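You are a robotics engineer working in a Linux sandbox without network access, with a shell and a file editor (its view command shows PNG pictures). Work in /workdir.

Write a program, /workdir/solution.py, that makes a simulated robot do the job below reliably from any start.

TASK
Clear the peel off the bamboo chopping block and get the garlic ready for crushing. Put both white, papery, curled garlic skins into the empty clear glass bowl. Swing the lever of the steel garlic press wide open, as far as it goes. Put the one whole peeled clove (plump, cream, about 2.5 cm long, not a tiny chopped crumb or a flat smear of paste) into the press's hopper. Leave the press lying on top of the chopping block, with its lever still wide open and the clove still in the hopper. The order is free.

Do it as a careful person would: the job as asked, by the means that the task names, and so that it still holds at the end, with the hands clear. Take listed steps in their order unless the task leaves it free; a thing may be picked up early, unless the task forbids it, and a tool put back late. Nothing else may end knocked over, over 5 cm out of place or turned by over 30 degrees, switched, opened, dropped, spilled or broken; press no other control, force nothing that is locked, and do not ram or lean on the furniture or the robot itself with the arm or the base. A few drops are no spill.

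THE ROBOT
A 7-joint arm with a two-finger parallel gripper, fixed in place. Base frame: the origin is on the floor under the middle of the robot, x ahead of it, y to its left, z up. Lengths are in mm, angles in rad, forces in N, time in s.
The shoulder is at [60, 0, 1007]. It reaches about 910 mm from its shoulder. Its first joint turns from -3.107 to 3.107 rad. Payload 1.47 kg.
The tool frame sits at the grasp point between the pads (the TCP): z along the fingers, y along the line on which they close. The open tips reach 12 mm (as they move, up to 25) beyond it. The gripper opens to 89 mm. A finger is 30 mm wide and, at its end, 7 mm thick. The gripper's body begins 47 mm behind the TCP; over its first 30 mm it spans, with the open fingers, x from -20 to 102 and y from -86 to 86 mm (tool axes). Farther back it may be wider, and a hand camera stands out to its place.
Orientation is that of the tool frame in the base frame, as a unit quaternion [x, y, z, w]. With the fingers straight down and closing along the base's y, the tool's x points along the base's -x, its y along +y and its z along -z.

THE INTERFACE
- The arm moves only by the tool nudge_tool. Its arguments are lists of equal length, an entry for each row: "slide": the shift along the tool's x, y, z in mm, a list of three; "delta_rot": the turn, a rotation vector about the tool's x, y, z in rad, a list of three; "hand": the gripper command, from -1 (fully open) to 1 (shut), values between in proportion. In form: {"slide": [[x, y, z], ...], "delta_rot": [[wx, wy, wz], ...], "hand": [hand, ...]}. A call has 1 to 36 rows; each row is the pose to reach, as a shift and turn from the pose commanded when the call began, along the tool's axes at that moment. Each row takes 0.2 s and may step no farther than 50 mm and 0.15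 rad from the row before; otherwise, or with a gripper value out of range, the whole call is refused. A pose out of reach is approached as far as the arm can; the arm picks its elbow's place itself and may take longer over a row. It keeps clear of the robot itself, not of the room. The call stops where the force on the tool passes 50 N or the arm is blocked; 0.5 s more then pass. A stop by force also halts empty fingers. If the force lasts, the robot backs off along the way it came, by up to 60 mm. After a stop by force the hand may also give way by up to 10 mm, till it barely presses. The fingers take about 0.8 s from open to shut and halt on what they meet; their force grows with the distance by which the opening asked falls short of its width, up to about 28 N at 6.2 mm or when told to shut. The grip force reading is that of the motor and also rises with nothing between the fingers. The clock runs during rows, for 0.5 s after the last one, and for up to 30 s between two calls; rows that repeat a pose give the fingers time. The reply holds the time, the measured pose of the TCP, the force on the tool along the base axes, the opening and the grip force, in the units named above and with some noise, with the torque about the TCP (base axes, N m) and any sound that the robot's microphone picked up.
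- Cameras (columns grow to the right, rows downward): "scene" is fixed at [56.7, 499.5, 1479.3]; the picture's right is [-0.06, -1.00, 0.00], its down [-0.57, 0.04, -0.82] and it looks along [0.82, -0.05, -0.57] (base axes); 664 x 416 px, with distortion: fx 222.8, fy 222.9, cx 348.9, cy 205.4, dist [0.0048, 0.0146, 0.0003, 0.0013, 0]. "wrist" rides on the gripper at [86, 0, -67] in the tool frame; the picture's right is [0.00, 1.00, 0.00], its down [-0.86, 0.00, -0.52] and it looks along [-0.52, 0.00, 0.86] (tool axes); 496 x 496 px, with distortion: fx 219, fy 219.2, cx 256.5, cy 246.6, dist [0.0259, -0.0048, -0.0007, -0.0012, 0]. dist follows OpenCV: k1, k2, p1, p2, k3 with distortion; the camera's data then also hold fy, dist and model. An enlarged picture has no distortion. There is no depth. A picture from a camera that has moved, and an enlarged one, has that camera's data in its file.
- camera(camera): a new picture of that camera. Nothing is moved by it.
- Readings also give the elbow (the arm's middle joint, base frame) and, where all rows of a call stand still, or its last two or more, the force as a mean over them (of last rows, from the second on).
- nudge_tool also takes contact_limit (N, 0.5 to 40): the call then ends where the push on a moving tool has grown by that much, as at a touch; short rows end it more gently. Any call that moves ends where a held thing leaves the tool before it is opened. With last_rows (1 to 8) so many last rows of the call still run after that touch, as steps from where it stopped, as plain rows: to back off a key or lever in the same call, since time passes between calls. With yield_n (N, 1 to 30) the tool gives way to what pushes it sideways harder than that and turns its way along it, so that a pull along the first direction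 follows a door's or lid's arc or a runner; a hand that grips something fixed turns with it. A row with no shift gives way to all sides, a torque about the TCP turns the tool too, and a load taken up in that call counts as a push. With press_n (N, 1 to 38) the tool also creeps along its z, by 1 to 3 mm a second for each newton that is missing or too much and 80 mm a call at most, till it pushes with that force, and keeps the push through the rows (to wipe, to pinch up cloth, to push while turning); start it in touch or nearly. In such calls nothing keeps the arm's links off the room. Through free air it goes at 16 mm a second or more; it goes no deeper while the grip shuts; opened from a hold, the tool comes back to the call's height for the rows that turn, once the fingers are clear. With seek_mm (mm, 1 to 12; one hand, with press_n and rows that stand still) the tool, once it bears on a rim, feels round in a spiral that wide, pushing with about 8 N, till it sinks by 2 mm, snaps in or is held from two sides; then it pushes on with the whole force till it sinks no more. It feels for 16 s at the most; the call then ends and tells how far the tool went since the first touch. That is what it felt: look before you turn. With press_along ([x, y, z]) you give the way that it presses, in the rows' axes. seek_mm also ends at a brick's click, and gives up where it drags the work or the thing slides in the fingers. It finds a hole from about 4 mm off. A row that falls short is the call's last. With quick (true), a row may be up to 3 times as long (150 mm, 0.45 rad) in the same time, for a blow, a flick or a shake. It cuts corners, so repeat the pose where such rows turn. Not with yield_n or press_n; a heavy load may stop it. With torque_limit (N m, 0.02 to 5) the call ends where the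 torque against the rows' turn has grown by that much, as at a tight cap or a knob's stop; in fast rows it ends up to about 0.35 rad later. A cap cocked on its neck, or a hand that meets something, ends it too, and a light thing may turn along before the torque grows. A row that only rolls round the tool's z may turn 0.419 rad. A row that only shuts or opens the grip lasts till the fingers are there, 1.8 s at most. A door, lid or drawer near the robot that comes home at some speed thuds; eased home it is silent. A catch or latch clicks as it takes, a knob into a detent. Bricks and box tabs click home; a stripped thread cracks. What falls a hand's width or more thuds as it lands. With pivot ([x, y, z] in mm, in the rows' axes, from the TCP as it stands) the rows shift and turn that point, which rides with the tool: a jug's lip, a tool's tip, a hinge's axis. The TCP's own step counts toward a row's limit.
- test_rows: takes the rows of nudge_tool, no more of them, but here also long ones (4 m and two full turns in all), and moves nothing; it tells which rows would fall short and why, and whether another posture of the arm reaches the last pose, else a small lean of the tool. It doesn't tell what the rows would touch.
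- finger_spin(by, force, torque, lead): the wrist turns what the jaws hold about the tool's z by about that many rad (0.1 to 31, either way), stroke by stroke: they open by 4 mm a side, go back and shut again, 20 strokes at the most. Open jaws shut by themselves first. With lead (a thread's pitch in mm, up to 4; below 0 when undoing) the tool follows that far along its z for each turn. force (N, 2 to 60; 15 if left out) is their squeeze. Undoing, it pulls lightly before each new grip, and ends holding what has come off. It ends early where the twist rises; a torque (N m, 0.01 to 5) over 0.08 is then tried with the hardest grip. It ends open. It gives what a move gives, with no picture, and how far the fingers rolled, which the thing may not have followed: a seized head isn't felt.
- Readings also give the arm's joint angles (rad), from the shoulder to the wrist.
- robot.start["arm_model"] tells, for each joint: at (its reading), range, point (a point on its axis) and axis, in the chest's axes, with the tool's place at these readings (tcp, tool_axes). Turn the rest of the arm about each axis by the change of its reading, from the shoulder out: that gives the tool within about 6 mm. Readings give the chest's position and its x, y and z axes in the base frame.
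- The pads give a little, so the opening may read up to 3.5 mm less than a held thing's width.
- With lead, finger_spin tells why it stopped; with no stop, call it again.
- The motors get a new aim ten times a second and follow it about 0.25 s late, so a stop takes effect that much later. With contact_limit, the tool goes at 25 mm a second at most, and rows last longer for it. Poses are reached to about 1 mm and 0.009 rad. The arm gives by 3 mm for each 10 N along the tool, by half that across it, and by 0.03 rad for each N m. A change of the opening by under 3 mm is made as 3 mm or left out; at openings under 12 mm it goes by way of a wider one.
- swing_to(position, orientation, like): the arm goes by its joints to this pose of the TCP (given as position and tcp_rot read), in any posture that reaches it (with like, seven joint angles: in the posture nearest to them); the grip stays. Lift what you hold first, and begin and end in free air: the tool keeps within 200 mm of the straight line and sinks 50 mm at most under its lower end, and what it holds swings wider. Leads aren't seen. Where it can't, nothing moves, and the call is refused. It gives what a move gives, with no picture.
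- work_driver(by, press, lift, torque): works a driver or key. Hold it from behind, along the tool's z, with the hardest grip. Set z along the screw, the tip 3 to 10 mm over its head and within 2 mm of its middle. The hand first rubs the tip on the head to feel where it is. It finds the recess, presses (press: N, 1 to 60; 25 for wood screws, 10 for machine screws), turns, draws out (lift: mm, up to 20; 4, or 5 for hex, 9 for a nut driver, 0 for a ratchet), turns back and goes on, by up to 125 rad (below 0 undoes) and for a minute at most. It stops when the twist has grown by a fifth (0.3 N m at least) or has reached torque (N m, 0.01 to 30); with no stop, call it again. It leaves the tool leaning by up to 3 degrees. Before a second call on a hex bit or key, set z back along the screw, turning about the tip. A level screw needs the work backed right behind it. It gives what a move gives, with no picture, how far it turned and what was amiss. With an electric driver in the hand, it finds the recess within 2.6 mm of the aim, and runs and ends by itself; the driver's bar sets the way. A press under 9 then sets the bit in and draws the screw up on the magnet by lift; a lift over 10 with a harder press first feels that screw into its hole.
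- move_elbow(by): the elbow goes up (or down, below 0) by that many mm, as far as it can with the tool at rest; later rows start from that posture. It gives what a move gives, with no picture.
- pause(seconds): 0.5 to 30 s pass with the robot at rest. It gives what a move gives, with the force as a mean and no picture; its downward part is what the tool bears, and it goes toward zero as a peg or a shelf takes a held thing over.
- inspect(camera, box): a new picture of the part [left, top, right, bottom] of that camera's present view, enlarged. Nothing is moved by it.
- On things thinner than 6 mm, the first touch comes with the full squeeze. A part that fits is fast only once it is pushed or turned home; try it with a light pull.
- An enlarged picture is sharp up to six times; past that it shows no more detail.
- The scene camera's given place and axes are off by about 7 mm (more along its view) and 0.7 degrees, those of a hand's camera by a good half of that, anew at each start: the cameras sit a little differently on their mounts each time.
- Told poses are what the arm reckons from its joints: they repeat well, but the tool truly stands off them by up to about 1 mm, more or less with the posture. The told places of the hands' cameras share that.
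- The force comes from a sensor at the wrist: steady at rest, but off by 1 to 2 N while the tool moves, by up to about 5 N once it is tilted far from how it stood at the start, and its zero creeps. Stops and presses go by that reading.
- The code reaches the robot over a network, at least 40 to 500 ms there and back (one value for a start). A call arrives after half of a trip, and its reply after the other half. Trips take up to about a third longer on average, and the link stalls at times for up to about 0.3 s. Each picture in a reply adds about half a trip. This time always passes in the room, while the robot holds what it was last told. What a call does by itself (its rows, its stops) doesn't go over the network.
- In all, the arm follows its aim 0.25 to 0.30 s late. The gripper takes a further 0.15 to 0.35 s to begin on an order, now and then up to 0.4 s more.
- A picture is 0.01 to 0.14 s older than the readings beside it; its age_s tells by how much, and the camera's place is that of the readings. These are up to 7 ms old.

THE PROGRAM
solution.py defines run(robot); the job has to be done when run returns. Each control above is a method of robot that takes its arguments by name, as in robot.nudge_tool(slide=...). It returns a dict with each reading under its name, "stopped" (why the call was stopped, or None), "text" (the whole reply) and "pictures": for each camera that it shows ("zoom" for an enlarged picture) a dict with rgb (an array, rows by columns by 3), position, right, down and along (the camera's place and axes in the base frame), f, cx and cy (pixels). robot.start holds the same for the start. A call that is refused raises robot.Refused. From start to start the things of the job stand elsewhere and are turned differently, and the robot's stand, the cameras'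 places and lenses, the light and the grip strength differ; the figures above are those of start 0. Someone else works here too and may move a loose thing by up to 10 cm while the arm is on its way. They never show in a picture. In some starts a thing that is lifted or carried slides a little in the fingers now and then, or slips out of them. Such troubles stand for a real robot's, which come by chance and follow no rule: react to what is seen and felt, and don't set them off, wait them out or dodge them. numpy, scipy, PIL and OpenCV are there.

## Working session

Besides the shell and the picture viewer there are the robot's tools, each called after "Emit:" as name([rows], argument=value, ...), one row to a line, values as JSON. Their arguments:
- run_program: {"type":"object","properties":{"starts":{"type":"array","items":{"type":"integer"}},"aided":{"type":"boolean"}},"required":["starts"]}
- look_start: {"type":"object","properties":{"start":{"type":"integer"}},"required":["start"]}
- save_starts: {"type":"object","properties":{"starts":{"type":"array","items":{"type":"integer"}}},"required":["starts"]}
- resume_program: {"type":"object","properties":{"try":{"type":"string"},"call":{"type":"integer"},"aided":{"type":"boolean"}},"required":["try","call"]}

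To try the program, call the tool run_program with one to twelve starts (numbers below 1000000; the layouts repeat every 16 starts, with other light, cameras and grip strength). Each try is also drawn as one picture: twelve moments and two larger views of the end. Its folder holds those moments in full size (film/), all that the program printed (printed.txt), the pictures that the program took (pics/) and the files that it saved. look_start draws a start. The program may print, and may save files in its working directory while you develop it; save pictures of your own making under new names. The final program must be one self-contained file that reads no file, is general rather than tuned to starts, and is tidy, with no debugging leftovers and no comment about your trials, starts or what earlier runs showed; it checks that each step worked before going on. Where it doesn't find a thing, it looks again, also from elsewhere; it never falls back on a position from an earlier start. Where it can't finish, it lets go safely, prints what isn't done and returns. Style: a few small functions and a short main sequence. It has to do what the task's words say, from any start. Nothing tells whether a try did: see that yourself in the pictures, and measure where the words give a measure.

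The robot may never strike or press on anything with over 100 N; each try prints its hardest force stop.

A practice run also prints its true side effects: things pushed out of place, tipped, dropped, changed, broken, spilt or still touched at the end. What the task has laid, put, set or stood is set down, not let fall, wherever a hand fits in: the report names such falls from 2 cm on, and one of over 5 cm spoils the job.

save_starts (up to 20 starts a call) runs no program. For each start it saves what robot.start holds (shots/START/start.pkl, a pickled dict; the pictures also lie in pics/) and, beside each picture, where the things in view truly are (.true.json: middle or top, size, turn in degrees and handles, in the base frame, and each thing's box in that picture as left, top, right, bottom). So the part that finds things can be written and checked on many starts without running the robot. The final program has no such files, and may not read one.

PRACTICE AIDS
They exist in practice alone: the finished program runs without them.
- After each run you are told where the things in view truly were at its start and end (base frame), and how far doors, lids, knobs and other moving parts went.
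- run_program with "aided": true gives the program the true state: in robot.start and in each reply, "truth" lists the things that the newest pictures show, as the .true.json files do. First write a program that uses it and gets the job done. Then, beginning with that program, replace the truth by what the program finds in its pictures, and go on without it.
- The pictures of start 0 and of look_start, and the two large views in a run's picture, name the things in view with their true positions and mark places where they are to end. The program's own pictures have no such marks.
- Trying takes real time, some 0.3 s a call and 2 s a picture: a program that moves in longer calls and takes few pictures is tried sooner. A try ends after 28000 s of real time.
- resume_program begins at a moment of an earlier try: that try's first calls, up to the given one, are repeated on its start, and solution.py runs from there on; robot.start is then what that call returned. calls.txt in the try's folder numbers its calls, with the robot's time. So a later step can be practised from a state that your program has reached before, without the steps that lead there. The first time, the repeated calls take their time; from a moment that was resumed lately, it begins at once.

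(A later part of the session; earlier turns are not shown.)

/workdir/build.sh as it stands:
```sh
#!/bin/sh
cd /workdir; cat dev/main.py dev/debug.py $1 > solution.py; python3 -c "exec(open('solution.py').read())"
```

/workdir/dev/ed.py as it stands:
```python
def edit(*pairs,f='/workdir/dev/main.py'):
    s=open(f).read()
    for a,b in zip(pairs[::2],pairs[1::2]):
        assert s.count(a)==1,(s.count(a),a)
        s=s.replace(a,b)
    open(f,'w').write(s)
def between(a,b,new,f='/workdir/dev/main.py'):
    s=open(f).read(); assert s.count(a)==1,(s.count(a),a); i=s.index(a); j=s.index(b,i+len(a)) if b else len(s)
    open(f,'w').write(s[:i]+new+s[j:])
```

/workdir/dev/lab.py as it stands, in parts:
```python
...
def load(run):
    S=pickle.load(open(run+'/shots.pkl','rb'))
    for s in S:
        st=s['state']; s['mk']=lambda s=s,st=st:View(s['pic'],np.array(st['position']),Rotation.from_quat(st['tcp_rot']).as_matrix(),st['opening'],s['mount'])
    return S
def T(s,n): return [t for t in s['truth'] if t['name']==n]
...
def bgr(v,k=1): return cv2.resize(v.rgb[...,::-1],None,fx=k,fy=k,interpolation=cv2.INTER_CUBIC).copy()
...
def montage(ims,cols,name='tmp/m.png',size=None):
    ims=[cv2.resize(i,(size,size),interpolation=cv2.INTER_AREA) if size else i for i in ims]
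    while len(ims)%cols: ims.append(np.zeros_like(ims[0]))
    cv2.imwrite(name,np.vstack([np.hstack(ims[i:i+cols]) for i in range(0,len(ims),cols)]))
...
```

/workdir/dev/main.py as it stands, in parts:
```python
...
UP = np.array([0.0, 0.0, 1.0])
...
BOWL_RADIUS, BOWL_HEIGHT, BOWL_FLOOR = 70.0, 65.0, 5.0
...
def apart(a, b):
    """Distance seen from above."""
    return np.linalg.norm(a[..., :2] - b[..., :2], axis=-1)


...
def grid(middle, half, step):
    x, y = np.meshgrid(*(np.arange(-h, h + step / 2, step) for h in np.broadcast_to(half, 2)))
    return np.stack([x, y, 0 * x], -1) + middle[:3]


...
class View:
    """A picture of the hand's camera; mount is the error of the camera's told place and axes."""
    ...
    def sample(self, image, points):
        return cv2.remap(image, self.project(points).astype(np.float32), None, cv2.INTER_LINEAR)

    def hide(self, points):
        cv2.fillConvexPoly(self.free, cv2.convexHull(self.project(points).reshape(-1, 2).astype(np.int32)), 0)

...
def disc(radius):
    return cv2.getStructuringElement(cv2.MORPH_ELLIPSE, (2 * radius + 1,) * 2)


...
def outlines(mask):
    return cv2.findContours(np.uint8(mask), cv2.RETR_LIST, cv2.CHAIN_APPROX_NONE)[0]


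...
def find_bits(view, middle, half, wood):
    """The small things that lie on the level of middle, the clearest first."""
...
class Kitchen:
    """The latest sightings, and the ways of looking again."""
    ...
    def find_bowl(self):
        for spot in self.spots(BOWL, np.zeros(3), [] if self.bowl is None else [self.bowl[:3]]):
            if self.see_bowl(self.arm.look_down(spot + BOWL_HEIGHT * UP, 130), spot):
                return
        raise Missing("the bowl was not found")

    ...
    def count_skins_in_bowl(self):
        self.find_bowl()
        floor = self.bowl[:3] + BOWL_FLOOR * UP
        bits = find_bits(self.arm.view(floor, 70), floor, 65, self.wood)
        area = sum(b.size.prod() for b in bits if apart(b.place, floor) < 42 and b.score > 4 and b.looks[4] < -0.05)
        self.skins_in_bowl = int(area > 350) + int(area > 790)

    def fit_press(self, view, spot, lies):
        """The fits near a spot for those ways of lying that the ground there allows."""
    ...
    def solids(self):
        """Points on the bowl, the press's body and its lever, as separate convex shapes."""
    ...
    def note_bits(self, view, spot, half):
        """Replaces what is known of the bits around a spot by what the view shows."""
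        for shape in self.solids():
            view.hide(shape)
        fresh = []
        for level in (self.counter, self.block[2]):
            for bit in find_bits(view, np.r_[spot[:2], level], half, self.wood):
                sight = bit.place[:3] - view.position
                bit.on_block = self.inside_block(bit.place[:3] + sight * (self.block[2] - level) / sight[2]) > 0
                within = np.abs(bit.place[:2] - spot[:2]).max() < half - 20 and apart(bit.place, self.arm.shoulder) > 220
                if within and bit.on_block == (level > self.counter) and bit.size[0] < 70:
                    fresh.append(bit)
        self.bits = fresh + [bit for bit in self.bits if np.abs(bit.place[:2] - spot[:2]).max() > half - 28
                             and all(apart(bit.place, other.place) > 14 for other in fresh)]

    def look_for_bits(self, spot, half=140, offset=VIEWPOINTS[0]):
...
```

View /workdir/tmp/m.png

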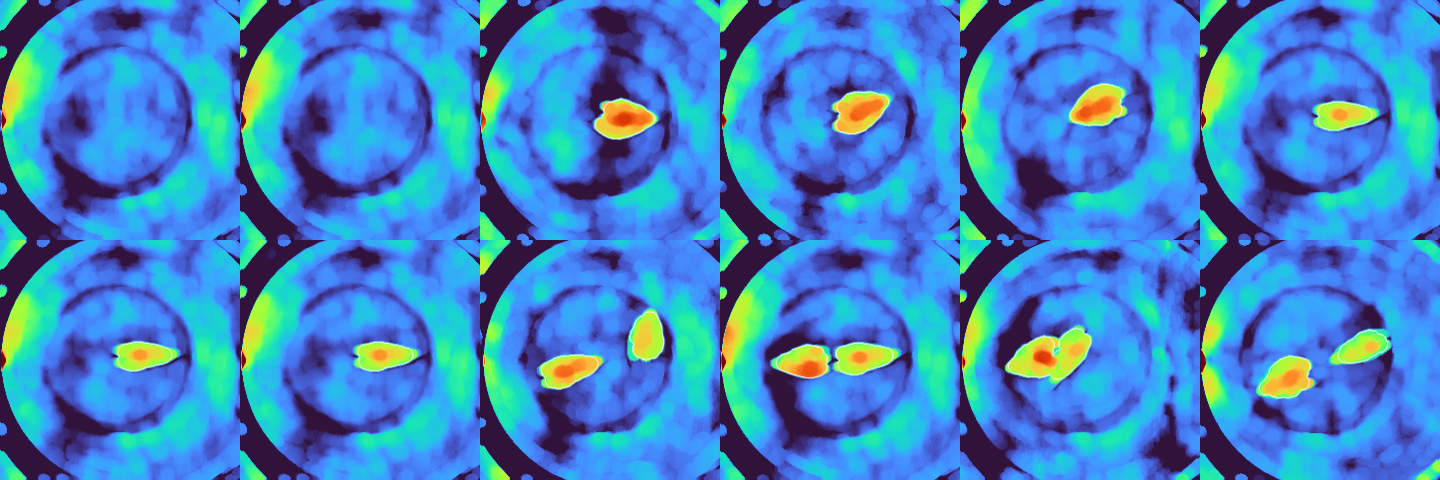

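```bash
cd /workdir && python3 - <<'E'
exec(open('/workdir/dev/ed.py').read())
between("    def count_skins_in_bowl(self):","    def fit_press(",'''    def count_skins_in_bowl(self):
        """Goes by the area that is paler than the floor around it; glints are too narrow to count."""
        self.find_bowl()
        floor = self.bowl[:3] + BOWL_FLOOR * UP
        view, points = self.arm.view(floor, 70), grid(floor + 7 * UP, 60, 0.5)
        grey = cv2.cvtColor(view.sample(view.rgb, points), cv2.COLOR_RGB2GRAY)
        pale = np.uint8(grey > 1.135 * cv2.medianBlur(grey, 101))
        area = cv2.morphologyEx(pale, cv2.MORPH_OPEN, disc(8))[apart(points, floor) < 45].sum() / 4
        self.skins_in_bowl = int(area > 180) + int(area > 520)

''')
E
cat > tmp/c.py <<'E'
exec(open('dev/lab.py').read())
B=pickle.load(open('tmp/bowls.pkl','rb'))
def mk(s): st=s['state']; return View(s['pic'],np.array(st['position']),Rotation.from_quat(st['tcp_rot']).as_matrix(),st['opening'],s['mount'])
for b in B:
    s=b['s']; floor=s['point']; view=mk(s); points=grid(floor+7*UP,60,0.5)
    grey = cv2.cvtColor(view.sample(view.rgb, points), cv2.COLOR_RGB2GRAY)
    for k in (1.1,1.135,1.17):
        pale = np.uint8(grey > k * cv2.medianBlur(grey, 101))
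        b[k] = cv2.morphologyEx(pale, cv2.MORPH_OPEN, disc(8))[apart(points, floor) < 45].sum() / 4
for k in (1.1,1.135,1.17):
  for t in (0,1,2):
    A=np.sort([b[k] for b in B if b['true']==t]).round(); print(k,t,len(A),A[:6],A[-6:])
E
python3 tmp/c.py; grep -v "   bit" runs/036_start2027/log.txt | cut -c1-150 | tail -14
```

```text
1.1 0 128 [0. 0. 0. 0. 0. 0.] [ 0.  0.  2.  6. 34. 52.]
1.1 1 77 [318. 322. 322. 323. 324. 328.] [428. 429. 430. 430. 430. 433.]
1.1 2 65 [682. 687. 695. 719. 720. 725.] [797. 797. 800. 800. 808. 812.]
1.135 0 128 [0. 0. 0. 0. 0. 0.] [0. 0. 0. 0. 0. 0.]
1.135 1 77 [302. 304. 307. 308. 317. 319.] [421. 421. 422. 423. 424. 426.]
1.135 2 65 [636. 649. 664. 671. 674. 682.] [768. 770. 777. 779. 787. 790.]
1.17 0 128 [0. 0. 0. 0. 0. 0.] [0. 0. 0. 0. 0. 0.]
1.17 1 77 [228. 251. 268. 269. 272. 274.] [408. 412. 413. 413. 414. 418.]
1.17 2 65 [539. 539. 547. 560. 579. 591.] [743. 746. 746. 752. 754. 760.]
[246s #176] swing_lever
   there? True 0.57 [ 0.5  -1.    0.    0.01] err [ 0.2 -0.1] 0.1deg true lever -0.0 tilt 0
   press [476.12  38.67 923.52   1.56] 0.63 0.39 lie 0 0 lever 138 loaded False err [-0.3  1.6] -0.6deg true lever 140.0 tilt 0
[273s #189] load_clove
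[273s #189] straddle
   lower -0.7 [568.1 175.7 922.8] lean 0.2 q7 -1.234 open 33.3 0.1
   pinch 13.6 17.3 9.5 z 924.9
      ~peeled garlic clove now (527.0, 82.0, 967.0) [(-90.0, 0)]
   there? True 0.7 [2.75 0.25 0.   0.02] err [-0.1 -0.7] 0.5deg true lever 140.0 tilt 0
   lower 0.7 [476.1  63.5 953.2] lean 0.2 q7 -1.4 open 16.8 15.2
      ~peeled garlic clove now (480.0, 65.0, 935.0) [(53.0, 0)]
   press [476.14  38.42 923.52   1.56] 0.64 0.36 lie 0 0 lever 138 loaded True err [-0.6  1.5] -0.7deg true lever 140.0 tilt 0
Not done: both skins in the bowl.
end 319s, 55 pictures, elbow (1147.9, 73.9) q [1.5 1.1 1.7 2.4 0.6 2.3 2.3] swings 47 131s
```

```bash
cd /workdir && python3 - <<'E'
exec(open('/workdir/dev/ed.py').read())
edit("grey > 1.135 *","grey > 1.12 *",
'''        """Replaces what is known of the bits around a spot by what the view shows."""''',
'''        """Replaces what is known of the bits around a spot by what the view shows; faint scraps are kept in mind."""''',
"""        self.bits = fresh + [bit for bit in self.bits if np.abs(bit.place[:2] - spot[:2]).max() > half - 28
                             and all(apart(bit.place, other.place) > 14 for other in fresh)]
""","""        kept = [b for b in self.bits if b.kind == "scrap" or np.abs(b.place[:2] - spot[:2]).max() > half - 28]
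        self.bits = fresh + [bit for bit in kept if all(apart(bit.place, other.place) > 14 for other in fresh)]
""")
E
cat dev/inject.py
```

```text
# ======== fault injection for practice (not part of the final program) ========
# FAULTS: {layout key: {(function, nth carry in it, nth time): fraction of the way at which the jaws open}}
_carry=Arm.carry; COUNT={}
def carry(arm,tips,yaw=None,**how):
    fr=[f for f in traceback.extract_stack() if f.name in('lay_in_bowl','move_press','load_clove')][-1]
    if COUNT.get('fr')!=(fr.name,ENTERED[0]): COUNT['fr']=(fr.name,ENTERED[0]); COUNT['k']=0; COUNT[fr.name]=COUNT.get(fr.name,0)+1
    COUNT['k']+=1
    rule=FAULTS.get((fr.name,COUNT[fr.name],COUNT['k']))
    if rule is not None:
        a=arm.pose; b=np.r_[tips,a[3] if yaw is None else yaw]
        f=rule(a[:3],b[:3]) if callable(rule) else rule
        _carry(arm,a[:3]+f*(b[:3]-a[:3]),a[3]+f*(b[3]-a[3]),**how)
        j=arm.jaws; arm.set_jaws(arm.state['opening']+14); arm.set_jaws(arm.jaws)
        print('   INJECTED drop at',arm.pose[:4].round(1),'inside block',KIT.inside_block(arm.pose[:3]).round())
        raise Setback('injected')
    return _carry(arm,tips,yaw,**how)
Arm.carry=carry; ENTERED=[0]
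def _count(name):
    f=globals()[name]
    def g(*a,**k): ENTERED[0]+=1; return f(*a,**k)
    globals()[name]=g
for n in('lay_in_bowl','move_press','load_clove'): _count(n)
def at_edge(d):
    def rule(a,b):
        f=np.linspace(0,1,200); x=KIT.inside_block(a+f[:,None]*(b-a))
        return f[np.argmin(np.abs(x-d))]
    return rule
```

```bash
cd /workdir && (cat dev/inject.py; echo "FAULTS={('lay_in_bowl',1,2):at_edge(-22),('load_clove',1,4):0.55}") > tmp/f2.py && ./build.sh tmp/f2.py
```

```text
(no output)
```

Emit:
run_program(starts=[2033,2027,2029,2020,2024], aided=true)

```text
start 2033: the program ran to its end; ended at 671 s after 410 calls; force stops 0; side effects: none; picture: runs/037_start2033/film.png
truly, at the start (base frame, mm): garlic skin middle [523.0, 136.0, 929.0], turned 40.0 degrees; glass scraps bowl middle [603.0, -27.0, 913.0], turned 114.0 degrees; garlic skin middle [583.0, 365.0, 931.0], turned 172.0 degrees; garlic press lever middle [518.0, -187.0, 916.0], turned to -0.0 degrees (shut 0.0, open 140.0); peeled garlic clove middle [518.0, 324.0, 930.0], turned -90.0 degrees; garlic press hopper top [461.0, -195.0, 885.0], turned 8.0 degrees; garlic press middle [523.0, -187.0, 901.0], turned 8.0 degrees; chopping block top top [518.0, 324.0, 923.0], turned -90.0 degrees; kitchen paper sheet middle [490.0, -330.0, 880.0], its own corners [[379.0, -226.0, 880.0], [391.0, -445.0, 880.0], [601.0, -434.0, 880.0], [589.0, -215.0, 880.0]], 100% lying open
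truly, at the end (base frame, mm): garlic skin middle [610.0, -28.0, 891.0], turned 15.0 degrees; glass scraps bowl middle [603.0, -27.0, 913.0], turned 114.0 degrees; garlic press lever middle [356.0, 509.0, 1012.0], turned to 140.0 degrees (shut 0.0, open 140.0); peeled garlic clove middle [430.0, 457.0, 935.0], turned -3.0 degrees; garlic press hopper top [428.0, 458.0, 927.0], turned -35.0 degrees; garlic press middle [479.0, 421.0, 944.0], turned -35.0 degrees; chopping block top top [518.0, 324.0, 923.0], turned -90.0 degrees; garlic paste middle [360.0, 331.0, 924.0]; crumb of garlic middle [404.0, 364.0, 925.0], turned -90.0 degrees; garlic paste middle [389.0, 302.0, 925.0]; crumb of garlic middle [416.0, 348.0, 926.0], turned -90.0 degrees; crumb of garlic middle [416.0, 383.0, 927.0], turned -90.0 degrees; garlic paste middle [372.0, 263.0, 925.0]; crumb of garlic middle [402.0, 218.0, 925.0], turned -90.0 degrees; bamboo chopping block middle [518.0, 324.0, 901.0], turned -90.0 degrees
truly, parts that move: garlic press lever turns from 0 (shut) to 140 (open) degrees: -0 at the start, -0 to 140 on the way, 140 at the end; dial turns from 0 (shut) to 355 (open) degrees: 0 at the start, 0 to 0 on the way, 0 at the end; hob power key slides from 0 (shut) to 2 (open) mm: -0 at the start, -0 to -0 on the way, -0 at the end; minus key slides from 0 (shut) to 2 (open) mm: -0 at the start, -0 to -0 on the way, -0 at the end; plus key slides from 0 (shut) to 2 (open) mm: -0 at the start, -0 to -0 on the way, -0 at the end
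Setback: the thing slid away between the fingers.
Setback: injected.
Setback: the skin is no longer where it was.
Not done: both skins in the bowl.
end 666s, 111 pictures, elbow (1087.0, 337.9) q [1.7 1.1 0.7 2.4 1.2 2.1 2.4] swings 92 286s

start 2027: the program ran to its end; ended at 575 s after 323 calls; force stops 0; side effects: none; picture: runs/037_start2027/film.png
truly, at the start (base frame, mm): garlic skin middle [563.0, 246.0, 929.0], turned 161.0 degrees; glass scraps bowl middle [652.0, -240.0, 913.0], turned -124.0 degrees; garlic skin middle [479.0, 128.0, 931.0], turned -48.0 degrees; garlic press lever middle [461.0, -351.0, 916.0], turned to -0.0 degrees (shut 0.0, open 140.0); peeled garlic clove middle [567.0, 174.0, 930.0], turned -90.0 degrees; garlic press hopper top [474.0, -295.0, 885.0], turned -103.0 degrees; garlic press middle [460.0, -356.0, 901.0], turned -103.0 degrees; chopping block top top [567.0, 174.0, 923.0], turned -90.0 degrees; crumb of garlic middle [428.0, 93.0, 925.0], turned -90.0 degrees; garlic paste middle [422.0, 113.0, 925.0]; garlic paste middle [439.0, 152.0, 925.0]; garlic paste middle [410.0, 181.0, 924.0]; crumb of garlic middle [466.0, 198.0, 926.0], turned -90.0 degrees; crumb of garlic middle [454.0, 214.0, 925.0], turned -90.0 degrees; crumb of garlic middle [465.0, 233.0, 927.0], turned -90.0 degrees; bamboo chopping block middle [567.0, 174.0, 901.0], turned -90.0 degrees
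truly, at the end (base frame, mm): garlic skin middle [642.0, -235.0, 891.0], turned 137.0 degrees; glass scraps bowl middle [652.0, -240.0, 913.0], turned -123.0 degrees; garlic skin middle [667.0, -245.0, 893.0], turned -27.0 degrees; garlic press lever middle [463.0, -26.0, 1012.0], turned to 140.0 degrees (shut 0.0, open 140.0); peeled garlic clove middle [512.0, 63.0, 930.0], turned -34.0 degrees; garlic press hopper top [481.0, 61.0, 927.0], turned 79.0 degrees; garlic press middle [493.0, 123.0, 944.0], turned 79.0 degrees; chopping block top top [568.0, 174.0, 923.0], turned -90.0 degrees; crumb of garlic middle [428.0, 93.0, 925.0], turned -90.0 degrees; garlic paste middle [422.0, 113.0, 925.0]; garlic paste middle [439.0, 152.0, 925.0]; crumb of garlic middle [466.0, 198.0, 926.0], turned -90.0 degrees; bamboo chopping block middle [568.0, 174.0, 901.0], turned -90.0 degrees; garlic paste middle [410.0, 181.0, 924.0]; crumb of garlic middle [454.0, 214.0, 925.0], turned -90.0 degrees; crumb of garlic middle [466.0, 233.0, 927.0], turned -90.0 degrees
truly, parts that move: garlic press lever turns from 0 (shut) to 140 (open) degrees: -0 at the start, -0 to 140 on the way, 140 at the end; top utensil unit drawer slides from 0 (shut) to 475 (open) mm: 0 at the start, 0 to 0 on the way, 0 at the end; dial turns from 0 (shut) to 355 (open) degrees: 0 at the start, 0 to 0 on the way, 0 at the end; second utensil unit drawer slides from 0 (shut) to 475 (open) mm: 0 at the start, 0 to 0 on the way, 0 at the end
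Setback: injected.
Setback: the clove is no longer where it was.
Not done: the clove in the hopper.
end 575s, 85 pictures, elbow (1100.9, 236.9) q [1.1 1.1 1.6 2.4 0.6 2.3 2.3] swings 68 305s

start 2029: the program ran to its end; ended at 376 s after 208 calls; force stops 0; side effects: none; picture: runs/037_start2029/film.png
truly, at the start (base frame, mm): garlic skin middle [579.0, 380.0, 929.0], turned 29.0 degrees; glass scraps bowl middle [557.0, -56.0, 913.0], turned 93.0 degrees; garlic skin middle [518.0, 100.0, 931.0], turned -33.0 degrees; garlic press lever middle [560.0, -265.0, 917.0], turned to -0.0 degrees (shut 0.0, open 140.0); peeled garlic clove middle [518.0, 274.0, 930.0], turned -90.0 degrees; garlic press hopper top [513.0, -297.0, 885.0], turned 34.0 degrees; garlic press middle [565.0, -262.0, 901.0], turned 34.0 degrees; chopping block top top [518.0, 274.0, 923.0], turned -90.0 degrees; garlic paste middle [360.0, 281.0, 924.0]; garlic paste middle [372.0, 213.0, 925.0]; garlic paste middle [389.0, 252.0, 925.0]; crumb of garlic middle [416.0, 298.0, 926.0], turned -90.0 degrees; crumb of garlic middle [415.0, 333.0, 927.0], turned -90.0 degrees; bamboo chopping block middle [518.0, 274.0, 901.0], turned -90.0 degrees
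truly, at the end (base frame, mm): garlic skin middle [541.0, -57.0, 890.0], turned -15.0 degrees; glass scraps bowl middle [557.0, -56.0, 913.0], turned 93.0 degrees; garlic skin middle [571.0, -60.0, 893.0], turned 19.0 degrees; garlic press lever middle [343.0, 484.0, 1012.0], turned to 140.0 degrees (shut 0.0, open 140.0); peeled garlic clove middle [419.0, 430.0, 935.0], turned 84.0 degrees; garlic press hopper top [415.0, 432.0, 927.0], turned -36.0 degrees; garlic press middle [466.0, 396.0, 944.0], turned -36.0 degrees; chopping block top top [518.0, 274.0, 923.0], turned -90.0 degrees; garlic paste middle [360.0, 281.0, 924.0]; crumb of garlic middle [404.0, 314.0, 925.0], turned -90.0 degrees; crumb of garlic middle [416.0, 333.0, 927.0], turned -90.0 degrees; crumb of garlic middle [416.0, 298.0, 926.0], turned -90.0 degrees; garlic paste middle [389.0, 252.0, 925.0]; garlic paste middle [372.0, 213.0, 925.0]; crumb of garlic middle [378.0, 193.0, 925.0], turned -90.0 degrees; crumb of garlic middle [402.0, 168.0, 925.0], turned -90.0 degrees
truly, parts that move: garlic press lever turns from 0 (shut) to 140 (open) degrees: -0 at the start, -0 to 140 on the way, 140 at the end; dial turns from 0 (shut) to 355 (open) degrees: 0 at the start, 0 to 0 on the way, 0 at the end; hob power key slides from 0 (shut) to 2 (open) mm: -0 at the start, -0 to -0 on the way, -0 at the end; minus key slides from 0 (shut) to 2 (open) mm: -0 at the start, -0 to -0 on the way, -0 at the end
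Setback: what was carried slipped out.
Setback: injected.
Done: both skins in the bowl, the press on the block, the lever wide open, the clove in the hopper.
end 371s, 42 pictures, elbow (1102.1, 40.9) q [1.6 1.1 0.7 2.3 1.3 2.2 2.1] swings 31 120s

start 2020: the program ran to its end; ended at 803 s after 674 calls; force stops 0; side effects: none; picture: runs/037_start2020/film.png
truly, at the start (base frame, mm): garlic skin middle [576.0, 123.0, 929.0], turned -41.0 degrees; glass scraps bowl middle [536.0, -205.0, 913.0], turned 70.0 degrees; garlic skin middle [426.0, 36.0, 931.0], turned 40.0 degrees; garlic press lever middle [366.0, -301.0, 916.0], turned to -0.0 degrees (shut 0.0, open 140.0); peeled garlic clove middle [467.0, 124.0, 930.0], turned -90.0 degrees; garlic press hopper top [364.0, -243.0, 885.0], turned -89.0 degrees; garlic press middle [366.0, -306.0, 901.0], turned -89.0 degrees; chopping block top top [468.0, 124.0, 923.0], turned -90.0 degrees
truly, at the end (base frame, mm): garlic skin middle [544.0, -209.0, 891.0], turned -5.0 degrees; glass scraps bowl middle [536.0, -205.0, 913.0], turned 70.0 degrees; garlic skin middle [507.0, -151.0, 885.0], turned -17.0 degrees; garlic press lever middle [372.0, 325.0, 1012.0], turned to 140.0 degrees (shut 0.0, open 140.0); peeled garlic clove middle [435.0, 268.0, 935.0], turned 158.0 degrees; garlic press hopper top [438.0, 267.0, 927.0], turned -42.0 degrees; garlic press middle [485.0, 225.0, 944.0], turned -42.0 degrees; chopping block top top [468.0, 124.0, 923.0], turned -90.0 degrees; crumb of garlic middle [366.0, 183.0, 927.0], turned -90.0 degrees; crumb of garlic middle [354.0, 164.0, 925.0], turned -90.0 degrees; crumb of garlic middle [366.0, 148.0, 926.0], turned -90.0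 degrees; garlic paste middle [310.0, 131.0, 924.0]; garlic paste middle [339.0, 102.0, 925.0]; garlic paste middle [322.0, 63.0, 925.0]; crumb of garlic middle [352.0, 18.0, 925.0], turned -90.0 degrees; bamboo chopping block middle [468.0, 124.0, 901.0], turned -90.0 degrees
truly, parts that move: garlic press lever turns from 0 (shut) to 140 (open) degrees: -0 at the start, -0 to 140 on the way, 140 at the end; hob power key slides from 0 (shut) to 2 (open) mm: -0 at the start, -0 to -0 on the way, -0 at the end; minus key slides from 0 (shut) to 2 (open) mm: -0 at the start, -0 to -0 on the way, -0 at the end; plus key slides from 0 (shut) to 2 (open) mm: -0 at the start, -0 to -0 on the way, -0 at the end; front right zone key slides from 0 (shut) to 2 (open) mm: -0 at the start, -0 to -0 on the way, -0 at the end
Setback: injected.
Setback: the skin is no longer where it was.
Not done: both skins in the bowl.
end 799s, 204 pictures, elbow (1105.2, 337.9) q [1.6 1.3 0.9 2.5 1.3 2.4 2.9] swings 185 424s

start 2024: the program ran to its end; ended at 830 s after 571 calls; force stops 0; side effects: none; picture: runs/037_start2024/film.png
truly, at the start (base frame, mm): garlic skin middle [742.0, 164.0, 929.0], turned 16.0 degrees; glass scraps bowl middle [770.0, -50.0, 913.0], turned -90.0 degrees; garlic skin middle [754.0, 128.0, 931.0], turned 110.0 degrees; garlic press lever middle [600.0, -207.0, 916.0], turned to -0.0 degrees (shut 0.0, open 140.0); peeled garlic clove middle [668.0, 274.0, 930.0], turned -90.0 degrees; garlic press hopper top [600.0, -149.0, 885.0], turned -90.0 degrees; garlic press middle [600.0, -212.0, 901.0], turned -90.0 degrees; chopping block top top [668.0, 274.0, 923.0], turned -90.0 degrees; garlic paste middle [522.0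, 213.0, 925.0]
truly, at the end (base frame, mm): garlic skin middle [766.0, 20.0, 887.0], turned -39.0 degrees; glass scraps bowl middle [770.0, -50.0, 913.0], turned -90.0 degrees; garlic skin middle [785.0, -50.0, 893.0], turned -176.0 degrees; garlic press lever middle [628.0, 24.0, 1012.0], turned to 140.0 degrees (shut 0.0, open 140.0); peeled garlic clove middle [638.0, 130.0, 930.0], turned -73.0 degrees; garlic press hopper top [613.0, 112.0, 927.0], turned 100.0 degrees; garlic press middle [602.0, 174.0, 944.0], turned 100.0 degrees; chopping block top top [668.0, 274.0, 923.0], turned -90.0 degrees; crumb of garlic middle [552.0, 168.0, 925.0], turned -90.0 degrees; crumb of garlic middle [528.0, 193.0, 925.0], turned -90.0 degrees; garlic paste middle [522.0, 213.0, 925.0]; garlic paste middle [539.0, 251.0, 925.0]; bamboo chopping block middle [668.0, 274.0, 901.0], turned -90.0 degrees; crumb of garlic middle [566.0, 298.0, 926.0], turned -90.0 degrees; garlic paste middle [510.0, 281.0, 924.0]; crumb of garlic middle [554.0, 314.0, 925.0], turned -90.0 degrees
truly, parts that move: garlic press lever turns from 0 (shut) to 140 (open) degrees: -0 at the start, -0 to 140 on the way, 140 at the end; top utensil unit drawer slides from 0 (shut) to 475 (open) mm: 0 at the start, 0 to 0 on the way, 0 at the end
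Setback: injected.
Setback: the skin is no longer where it was.
Setback: the clove is no longer where it was.
Setback: the fingers landed on the press.
Not done: both skins in the bowl, the clove in the hopper.
end 830s, 170 pictures, elbow (1093.0, 222.9) q [1.1 1.1 0.6 2.2 1.3 2.2 2. ] swings 146 419s
```

```bash
cd /workdir && for r in runs/037*; do echo == $r; grep -E "INJ|~|STOP|SHORT|Setback|^\[|Done|Not" $r/log.txt | cut -c1-110 | head -48; done
```

```text
== runs/037_start2020
[43s #28] straddle
[68s #46] lay_in_bowl
   INJECTED drop at [ 506.7 -122.6  954.     3.1] inside block -21.0
Setback: injected.
      ~garlic skin now (507.0, -151.0, 885.0) [(-17.0, 149)]
[80s #56] straddle
[100s #71] lay_in_bowl
      ~garlic skin now (545.0, -209.0, 963.0) [(-5.0, 0)]
      ~garlic skin now (544.0, -209.0, 891.0) [(-5.0, 0)]
[162s #125] straddle
Setback: the skin is no longer where it was.
[215s #175] straddle
Setback: the skin is no longer where it was.
[266s #225] straddle
Setback: the skin is no longer where it was.
[320s #275] straddle
Setback: the skin is no longer where it was.
[373s #325] straddle
Setback: the skin is no longer where it was.
[427s #375] straddle
Setback: the skin is no longer where it was.
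[480s #425] straddle
Setback: the skin is no longer where it was.
[531s #475] straddle
Setback: the skin is no longer where it was.
[585s #525] straddle
Setback: the skin is no longer where it was.
[636s #575] straddle
Setback: the skin is no longer where it was.
[647s #581] move_press [418.64 284.12 923.64   5.57]
      ~garlic press now (487.0, 226.0, 944.0) [(-41.0, 0)]
[680s #596] swing_lever
[708s #609] load_clove
[708s #609] straddle
      ~peeled garlic clove now (419.0, 215.0, 969.0) [(-43.0, 1)]
   INJECTED drop at [431.5 240.1 963.1   2.4] inside block 109.0
Setback: injected.
      ~peeled garlic clove now (389.0, 216.0, 931.0) [(46.0, 9)]
[756s #641] load_clove
[756s #641] straddle
      ~peeled garlic clove now (418.0, 217.0, 969.0) [(135.0, 10)]
      ~peeled garlic clove now (435.0, 268.0, 935.0) [(158.0, 0)]
Not done: both skins in the bowl.
== runs/037_start2024
[44s #28] straddle
[57s #37] rake_closer
      ~garlic skin now (710.0, 114.0, 931.0) [(117.0, 0)]
[69s #47] straddle
[90s #62] lay_in_bowl
   INJECTED drop at [769.2  25.8 953.5   3.1] inside block -23.0
Setback: injected.
      ~garlic skin now (766.0, 20.0, 887.0) [(-39.0, 139)]
[104s #72] straddle
[129s #89] lay_in_bowl
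      ~garlic skin now (785.0, -51.0, 963.0) [(-177.0, 9)]
      ~garlic skin now (785.0, -50.0, 893.0) [(-176.0, 0)]
[175s #122] straddle
Setback: the skin is no longer where it was.
[220s #155] straddle
Setback: the skin is no longer where it was.
[267s #188] straddle
Setback: the skin is no longer where it was.
[309s #221] straddle
Setback: the skin is no longer where it was.
[353s #254] straddle
Setback: the skin is no longer where it was.
[398s #287] straddle
Setback: the skin is no longer where it was.
[439s #320] straddle
Setback: the skin is no longer where it was.
[474s #349] straddle
Setback: the skin is no longer where it was.
[520s #382] straddle
Setback: the skin is no longer where it was.
[544s #393] move_press [616.6   83.54 922.71   1.74]
      ~garlic press now (602.0, 171.0, 944.0) [(100.0, 0)]
[581s #409] swing_lever
[611s #422] load_clove
[611s #422] straddle
      ~peeled garlic clove now (658.0, 138.0, 966.0) [(-82.0, 0)]
   INJECTED drop at [632.2 128.2 961.9   4.9] inside block 80.0
Setback: injected.
      ~peeled garlic clove now (639.0, 130.0, 930.0) [(-73.0, 0)]
[662s #454] load_clove
[662s #454] straddle
Setback: the clove is no longer where it was.
[683s #469] move_press [526.79 323.61 922.71   5.31]
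Setback: the fingers landed on the press.
[699s #480] load_clove
[699s #480] straddle
Setback: the clove is no longer where it was.
[723s #495] load_clove
== runs/037_start2027
[43s #28] straddle
[64s #43] lay_in_bowl
   INJECTED drop at [628.4 -73.2 953.8   2.7] inside block -23.0
Setback: injected.
      ~garlic skin now (614.0, -91.0, 886.0) [(123.0, 170)]
[78s #53] straddle
[102s #70] lay_in_bowl
      ~garlic skin now (662.0, -244.0, 964.0) [(-11.0, 1)]
      ~garlic skin now (660.0, -245.0, 893.0) [(-8.0, 0)]
[142s #103] straddle
[164s #119] lay_in_bowl
      ~garlic skin now (640.0, -236.0, 960.0) [(141.0, 169)]
      ~garlic skin now (642.0, -235.0, 891.0) [(137.0, 149)]
      ~garlic skin now (667.0, -245.0, 893.0) [(-27.0, 0)]
[190s #134] move_press [476.87  34.67 923.42   1.39]
      ~garlic press now (493.0, 121.0, 944.0) [(80.0, 0)]
[228s #150] swing_lever
[261s #163] load_clove
[261s #163] straddle
      ~peeled garlic clove now (532.0, 68.0, 968.0) [(-102.0, 1)]
   INJECTED drop at [504.9  69.6 962.7   4.5] inside block 113.0
Setback: injected.
      ~peeled garlic clove now (512.0, 63.0, 930.0) [(-34.0, 0)]
[329s #195] load_clove
[329s #195] straddle
Setback: the clove is no longer where it was.
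[358s #210] load_clove
[358s #210] straddle
Setback: the clove is no longer where it was.
[387s #225] load_clove
[387s #225] straddle
Setback: the clove is no longer where it was.
[416s #240] load_clove
[416s #240] straddle
Setback: the clove is no longer where it was.
[447s #255] load_clove
[447s #255] straddle
Setback: the clove is no longer where it was.
[477s #270] load_clove
[477s #270] straddle
Setback: the clove is no longer where it was.
[507s #285] load_clove
[507s #285] straddle
Setback: the clove is no longer where it was.
[536s #300] load_clove
[536s #300] straddle
Setback: the clove is no longer where it was.
[565s #315] load_clove
== runs/037_start2029
[48s #28] straddle
[74s #43] lay_in_bowl
      STOP row 9: the held thing left the tool; the commande [574. 186. 979.] 16.4 0.2
Setback: what was carried slipped out.
      ~garlic skin now (569.0, 266.0, 928.0) [(4.0, 123)]
[85s #51] straddle
[113s #68] lay_in_bowl
      ~garlic skin now (566.0, -58.0, 963.0) [(-1.0, 4)]
      ~garlic skin now (567.0, -58.0, 893.0) [(1.0, 0)]
[137s #83] straddle
[165s #100] lay_in_bowl
      ~garlic skin now (541.0, -55.0, 963.0) [(-5.0, 88)]
      ~garlic skin now (541.0, -57.0, 890.0) [(-15.0, 123)]
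[193s #115] move_press [397.1  443.9  923.12   5.65]
      ~garlic press now (467.0, 393.0, 944.0) [(-36.0, 0)]
[233s #131] swing_lever
[266s #144] load_clove
[266s #144] straddle
      ~peeled garlic clove now (403.0, 378.0, 967.0) [(-37.0, 1)]
   INJECTED drop at [413.1 405.3 962.    2.5] inside block 71.0
Setback: injected.
      ~peeled garlic clove now (362.0, 367.0, 930.0) [(-69.0, 0)]
[324s #176] load_clove
[324s #176] straddle
      ~peeled garlic clove now (403.0, 378.0, 967.0) [(-39.0, 1)]
      ~peeled garlic clove now (419.0, 430.0, 935.0) [(84.0, 0)]
Done: both skins in the bowl, the press on the block, the lever wide open, the clove in the hopper.
== runs/037_start2033
[53s #28] straddle
      STOP row 3: the held thing left the tool; the commande [525. 136. 948.] 20.3 0.9
Setback: the thing slid away between the fingers.
[82s #47] straddle
[112s #64] lay_in_bowl
   INJECTED drop at [606.3  74.1 955.    3. ] inside block -23.0
Setback: injected.
      ~garlic skin now (603.0, 91.0, 889.0) [(166.0, 60)]
[132s #77] straddle
[154s #91] lay_in_bowl
      ~garlic skin now (610.0, -29.0, 962.0) [(15.0, 0)]
      ~garlic skin now (610.0, -28.0, 891.0) [(15.0, 0)]
[191s #115] straddle
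Setback: the skin is no longer where it was.
[226s #139] straddle
Setback: the skin is no longer where it was.
[260s #163] straddle
Setback: the skin is no longer where it was.
[293s #187] straddle
Setback: the skin is no longer where it was.
[327s #211] straddle
Setback: the skin is no longer where it was.
[362s #235] straddle
Setback: the skin is no longer where it was.
[396s #259] straddle
Setback: the skin is no longer where it was.
[430s #283] straddle
Setback: the skin is no longer where it was.
[465s #307] straddle
Setback: the skin is no longer where it was.
[489s #317] move_press [408.12 471.84 923.26   5.65]
      ~garlic press now (480.0, 421.0, 944.0) [(-36.0, 0)]
[527s #332] swing_lever
[559s #345] load_clove
[559s #345] straddle
      ~peeled garlic clove now (416.0, 403.0, 967.0) [(-36.0, 6)]
   INJECTED drop at [425.8 431.2 962.    2.5] inside block 83.0
Setback: injected.
      ~peeled garlic clove now (370.0, 399.0, 930.0) [(-83.0, 0)]
[617s #377] load_clove
[617s #377] straddle
      ~peeled garlic clove now (415.0, 405.0, 968.0) [(-35.0, 0)]
      ~peeled garlic clove now (430.0, 457.0, 935.0) [(-3.0, 0)]
Not done: both skins in the bowl.
```

```bash
cd /workdir && cat > tmp/b.py <<'E'
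exec(open('dev/lab.py').read())
ims=[]
for r,t0,n in (('037_start2027',295,6),('037_start2024',640,6)):
    S=[s for s in load('runs/'+r) if s['t']>t0 and s['tag']!='find_press' and s['tag']!='read_press'][:n]
    for s in S:
        v=s['mk'](); K=Kitchen.__new__(Kitchen); K.__dict__.update(s['kitchen'])
        for sh in K.solids(): v.hide(sh)
        c=T(s,'peeled garlic clove'); c=np.array(c[0]['centre']) if c else np.zeros(3)
        half=55 if s['half']==60 else s['half']
        bits=find_bits(v,np.r_[s['point'][:2],K.block[2]],half,K.wood)
        print(r,s['tag'],round(s['t']),s['half'],[(b.kind,b.looks.round(2),round(b.score,1),round(b.misfit,1)) for b in bits if apart(b.place,c)<20])
        im=bgr(v); cv2.drawContours(im,outlines(v.free),-1,(255,0,0),1); ims.append(im)
montage(ims,4,size=340)
E
python3 tmp/b.py
```

```text
037_start2027 still_there 301 110 []
037_start2027 search 329 140 [('clove', array([21.19, 18.95,  0.19, -0.07,  0.02]), np.float64(6.9), np.float64(3.0))]
037_start2027 straddle 332 90 [('clove', array([21.25, 18.37,  0.16, -0.07,  0.02]), np.float64(8.3), np.float64(2.4))]
037_start2027 straddle 336 60 []
037_start2027 search 358 140 [('clove', array([21.67, 19.14,  0.15, -0.07,  0.02]), np.float64(8.0), np.float64(2.4))]
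037_start2027 straddle 361 90 [('clove', array([20.87, 18.55,  0.1 , -0.07,  0.02]), np.float64(8.3), np.float64(2.7))]
037_start2024 still_there 644 110 []
037_start2024 search 662 140 [('clove', array([27.79, 14.47,  0.07, -0.06,  0.03]), np.float64(7.0), np.float64(4.2))]
037_start2024 straddle 665 90 [('clove', array([27.48, 14.82,  0.12, -0.06,  0.03]), np.float64(9.3), np.float64(3.3))]
037_start2024 straddle 669 60 []
037_start2024 search 683 140 [('clove', array([28.22, 15.68,  0.18, -0.06,  0.03]), np.float64(9.4), np.float64(2.5))]
037_start2024 still_there 688 110 [('clove', array([27.52, 16.  , -0.15, -0.05,  0.04]), np.float64(9.9), np.float64(4.2))]
```

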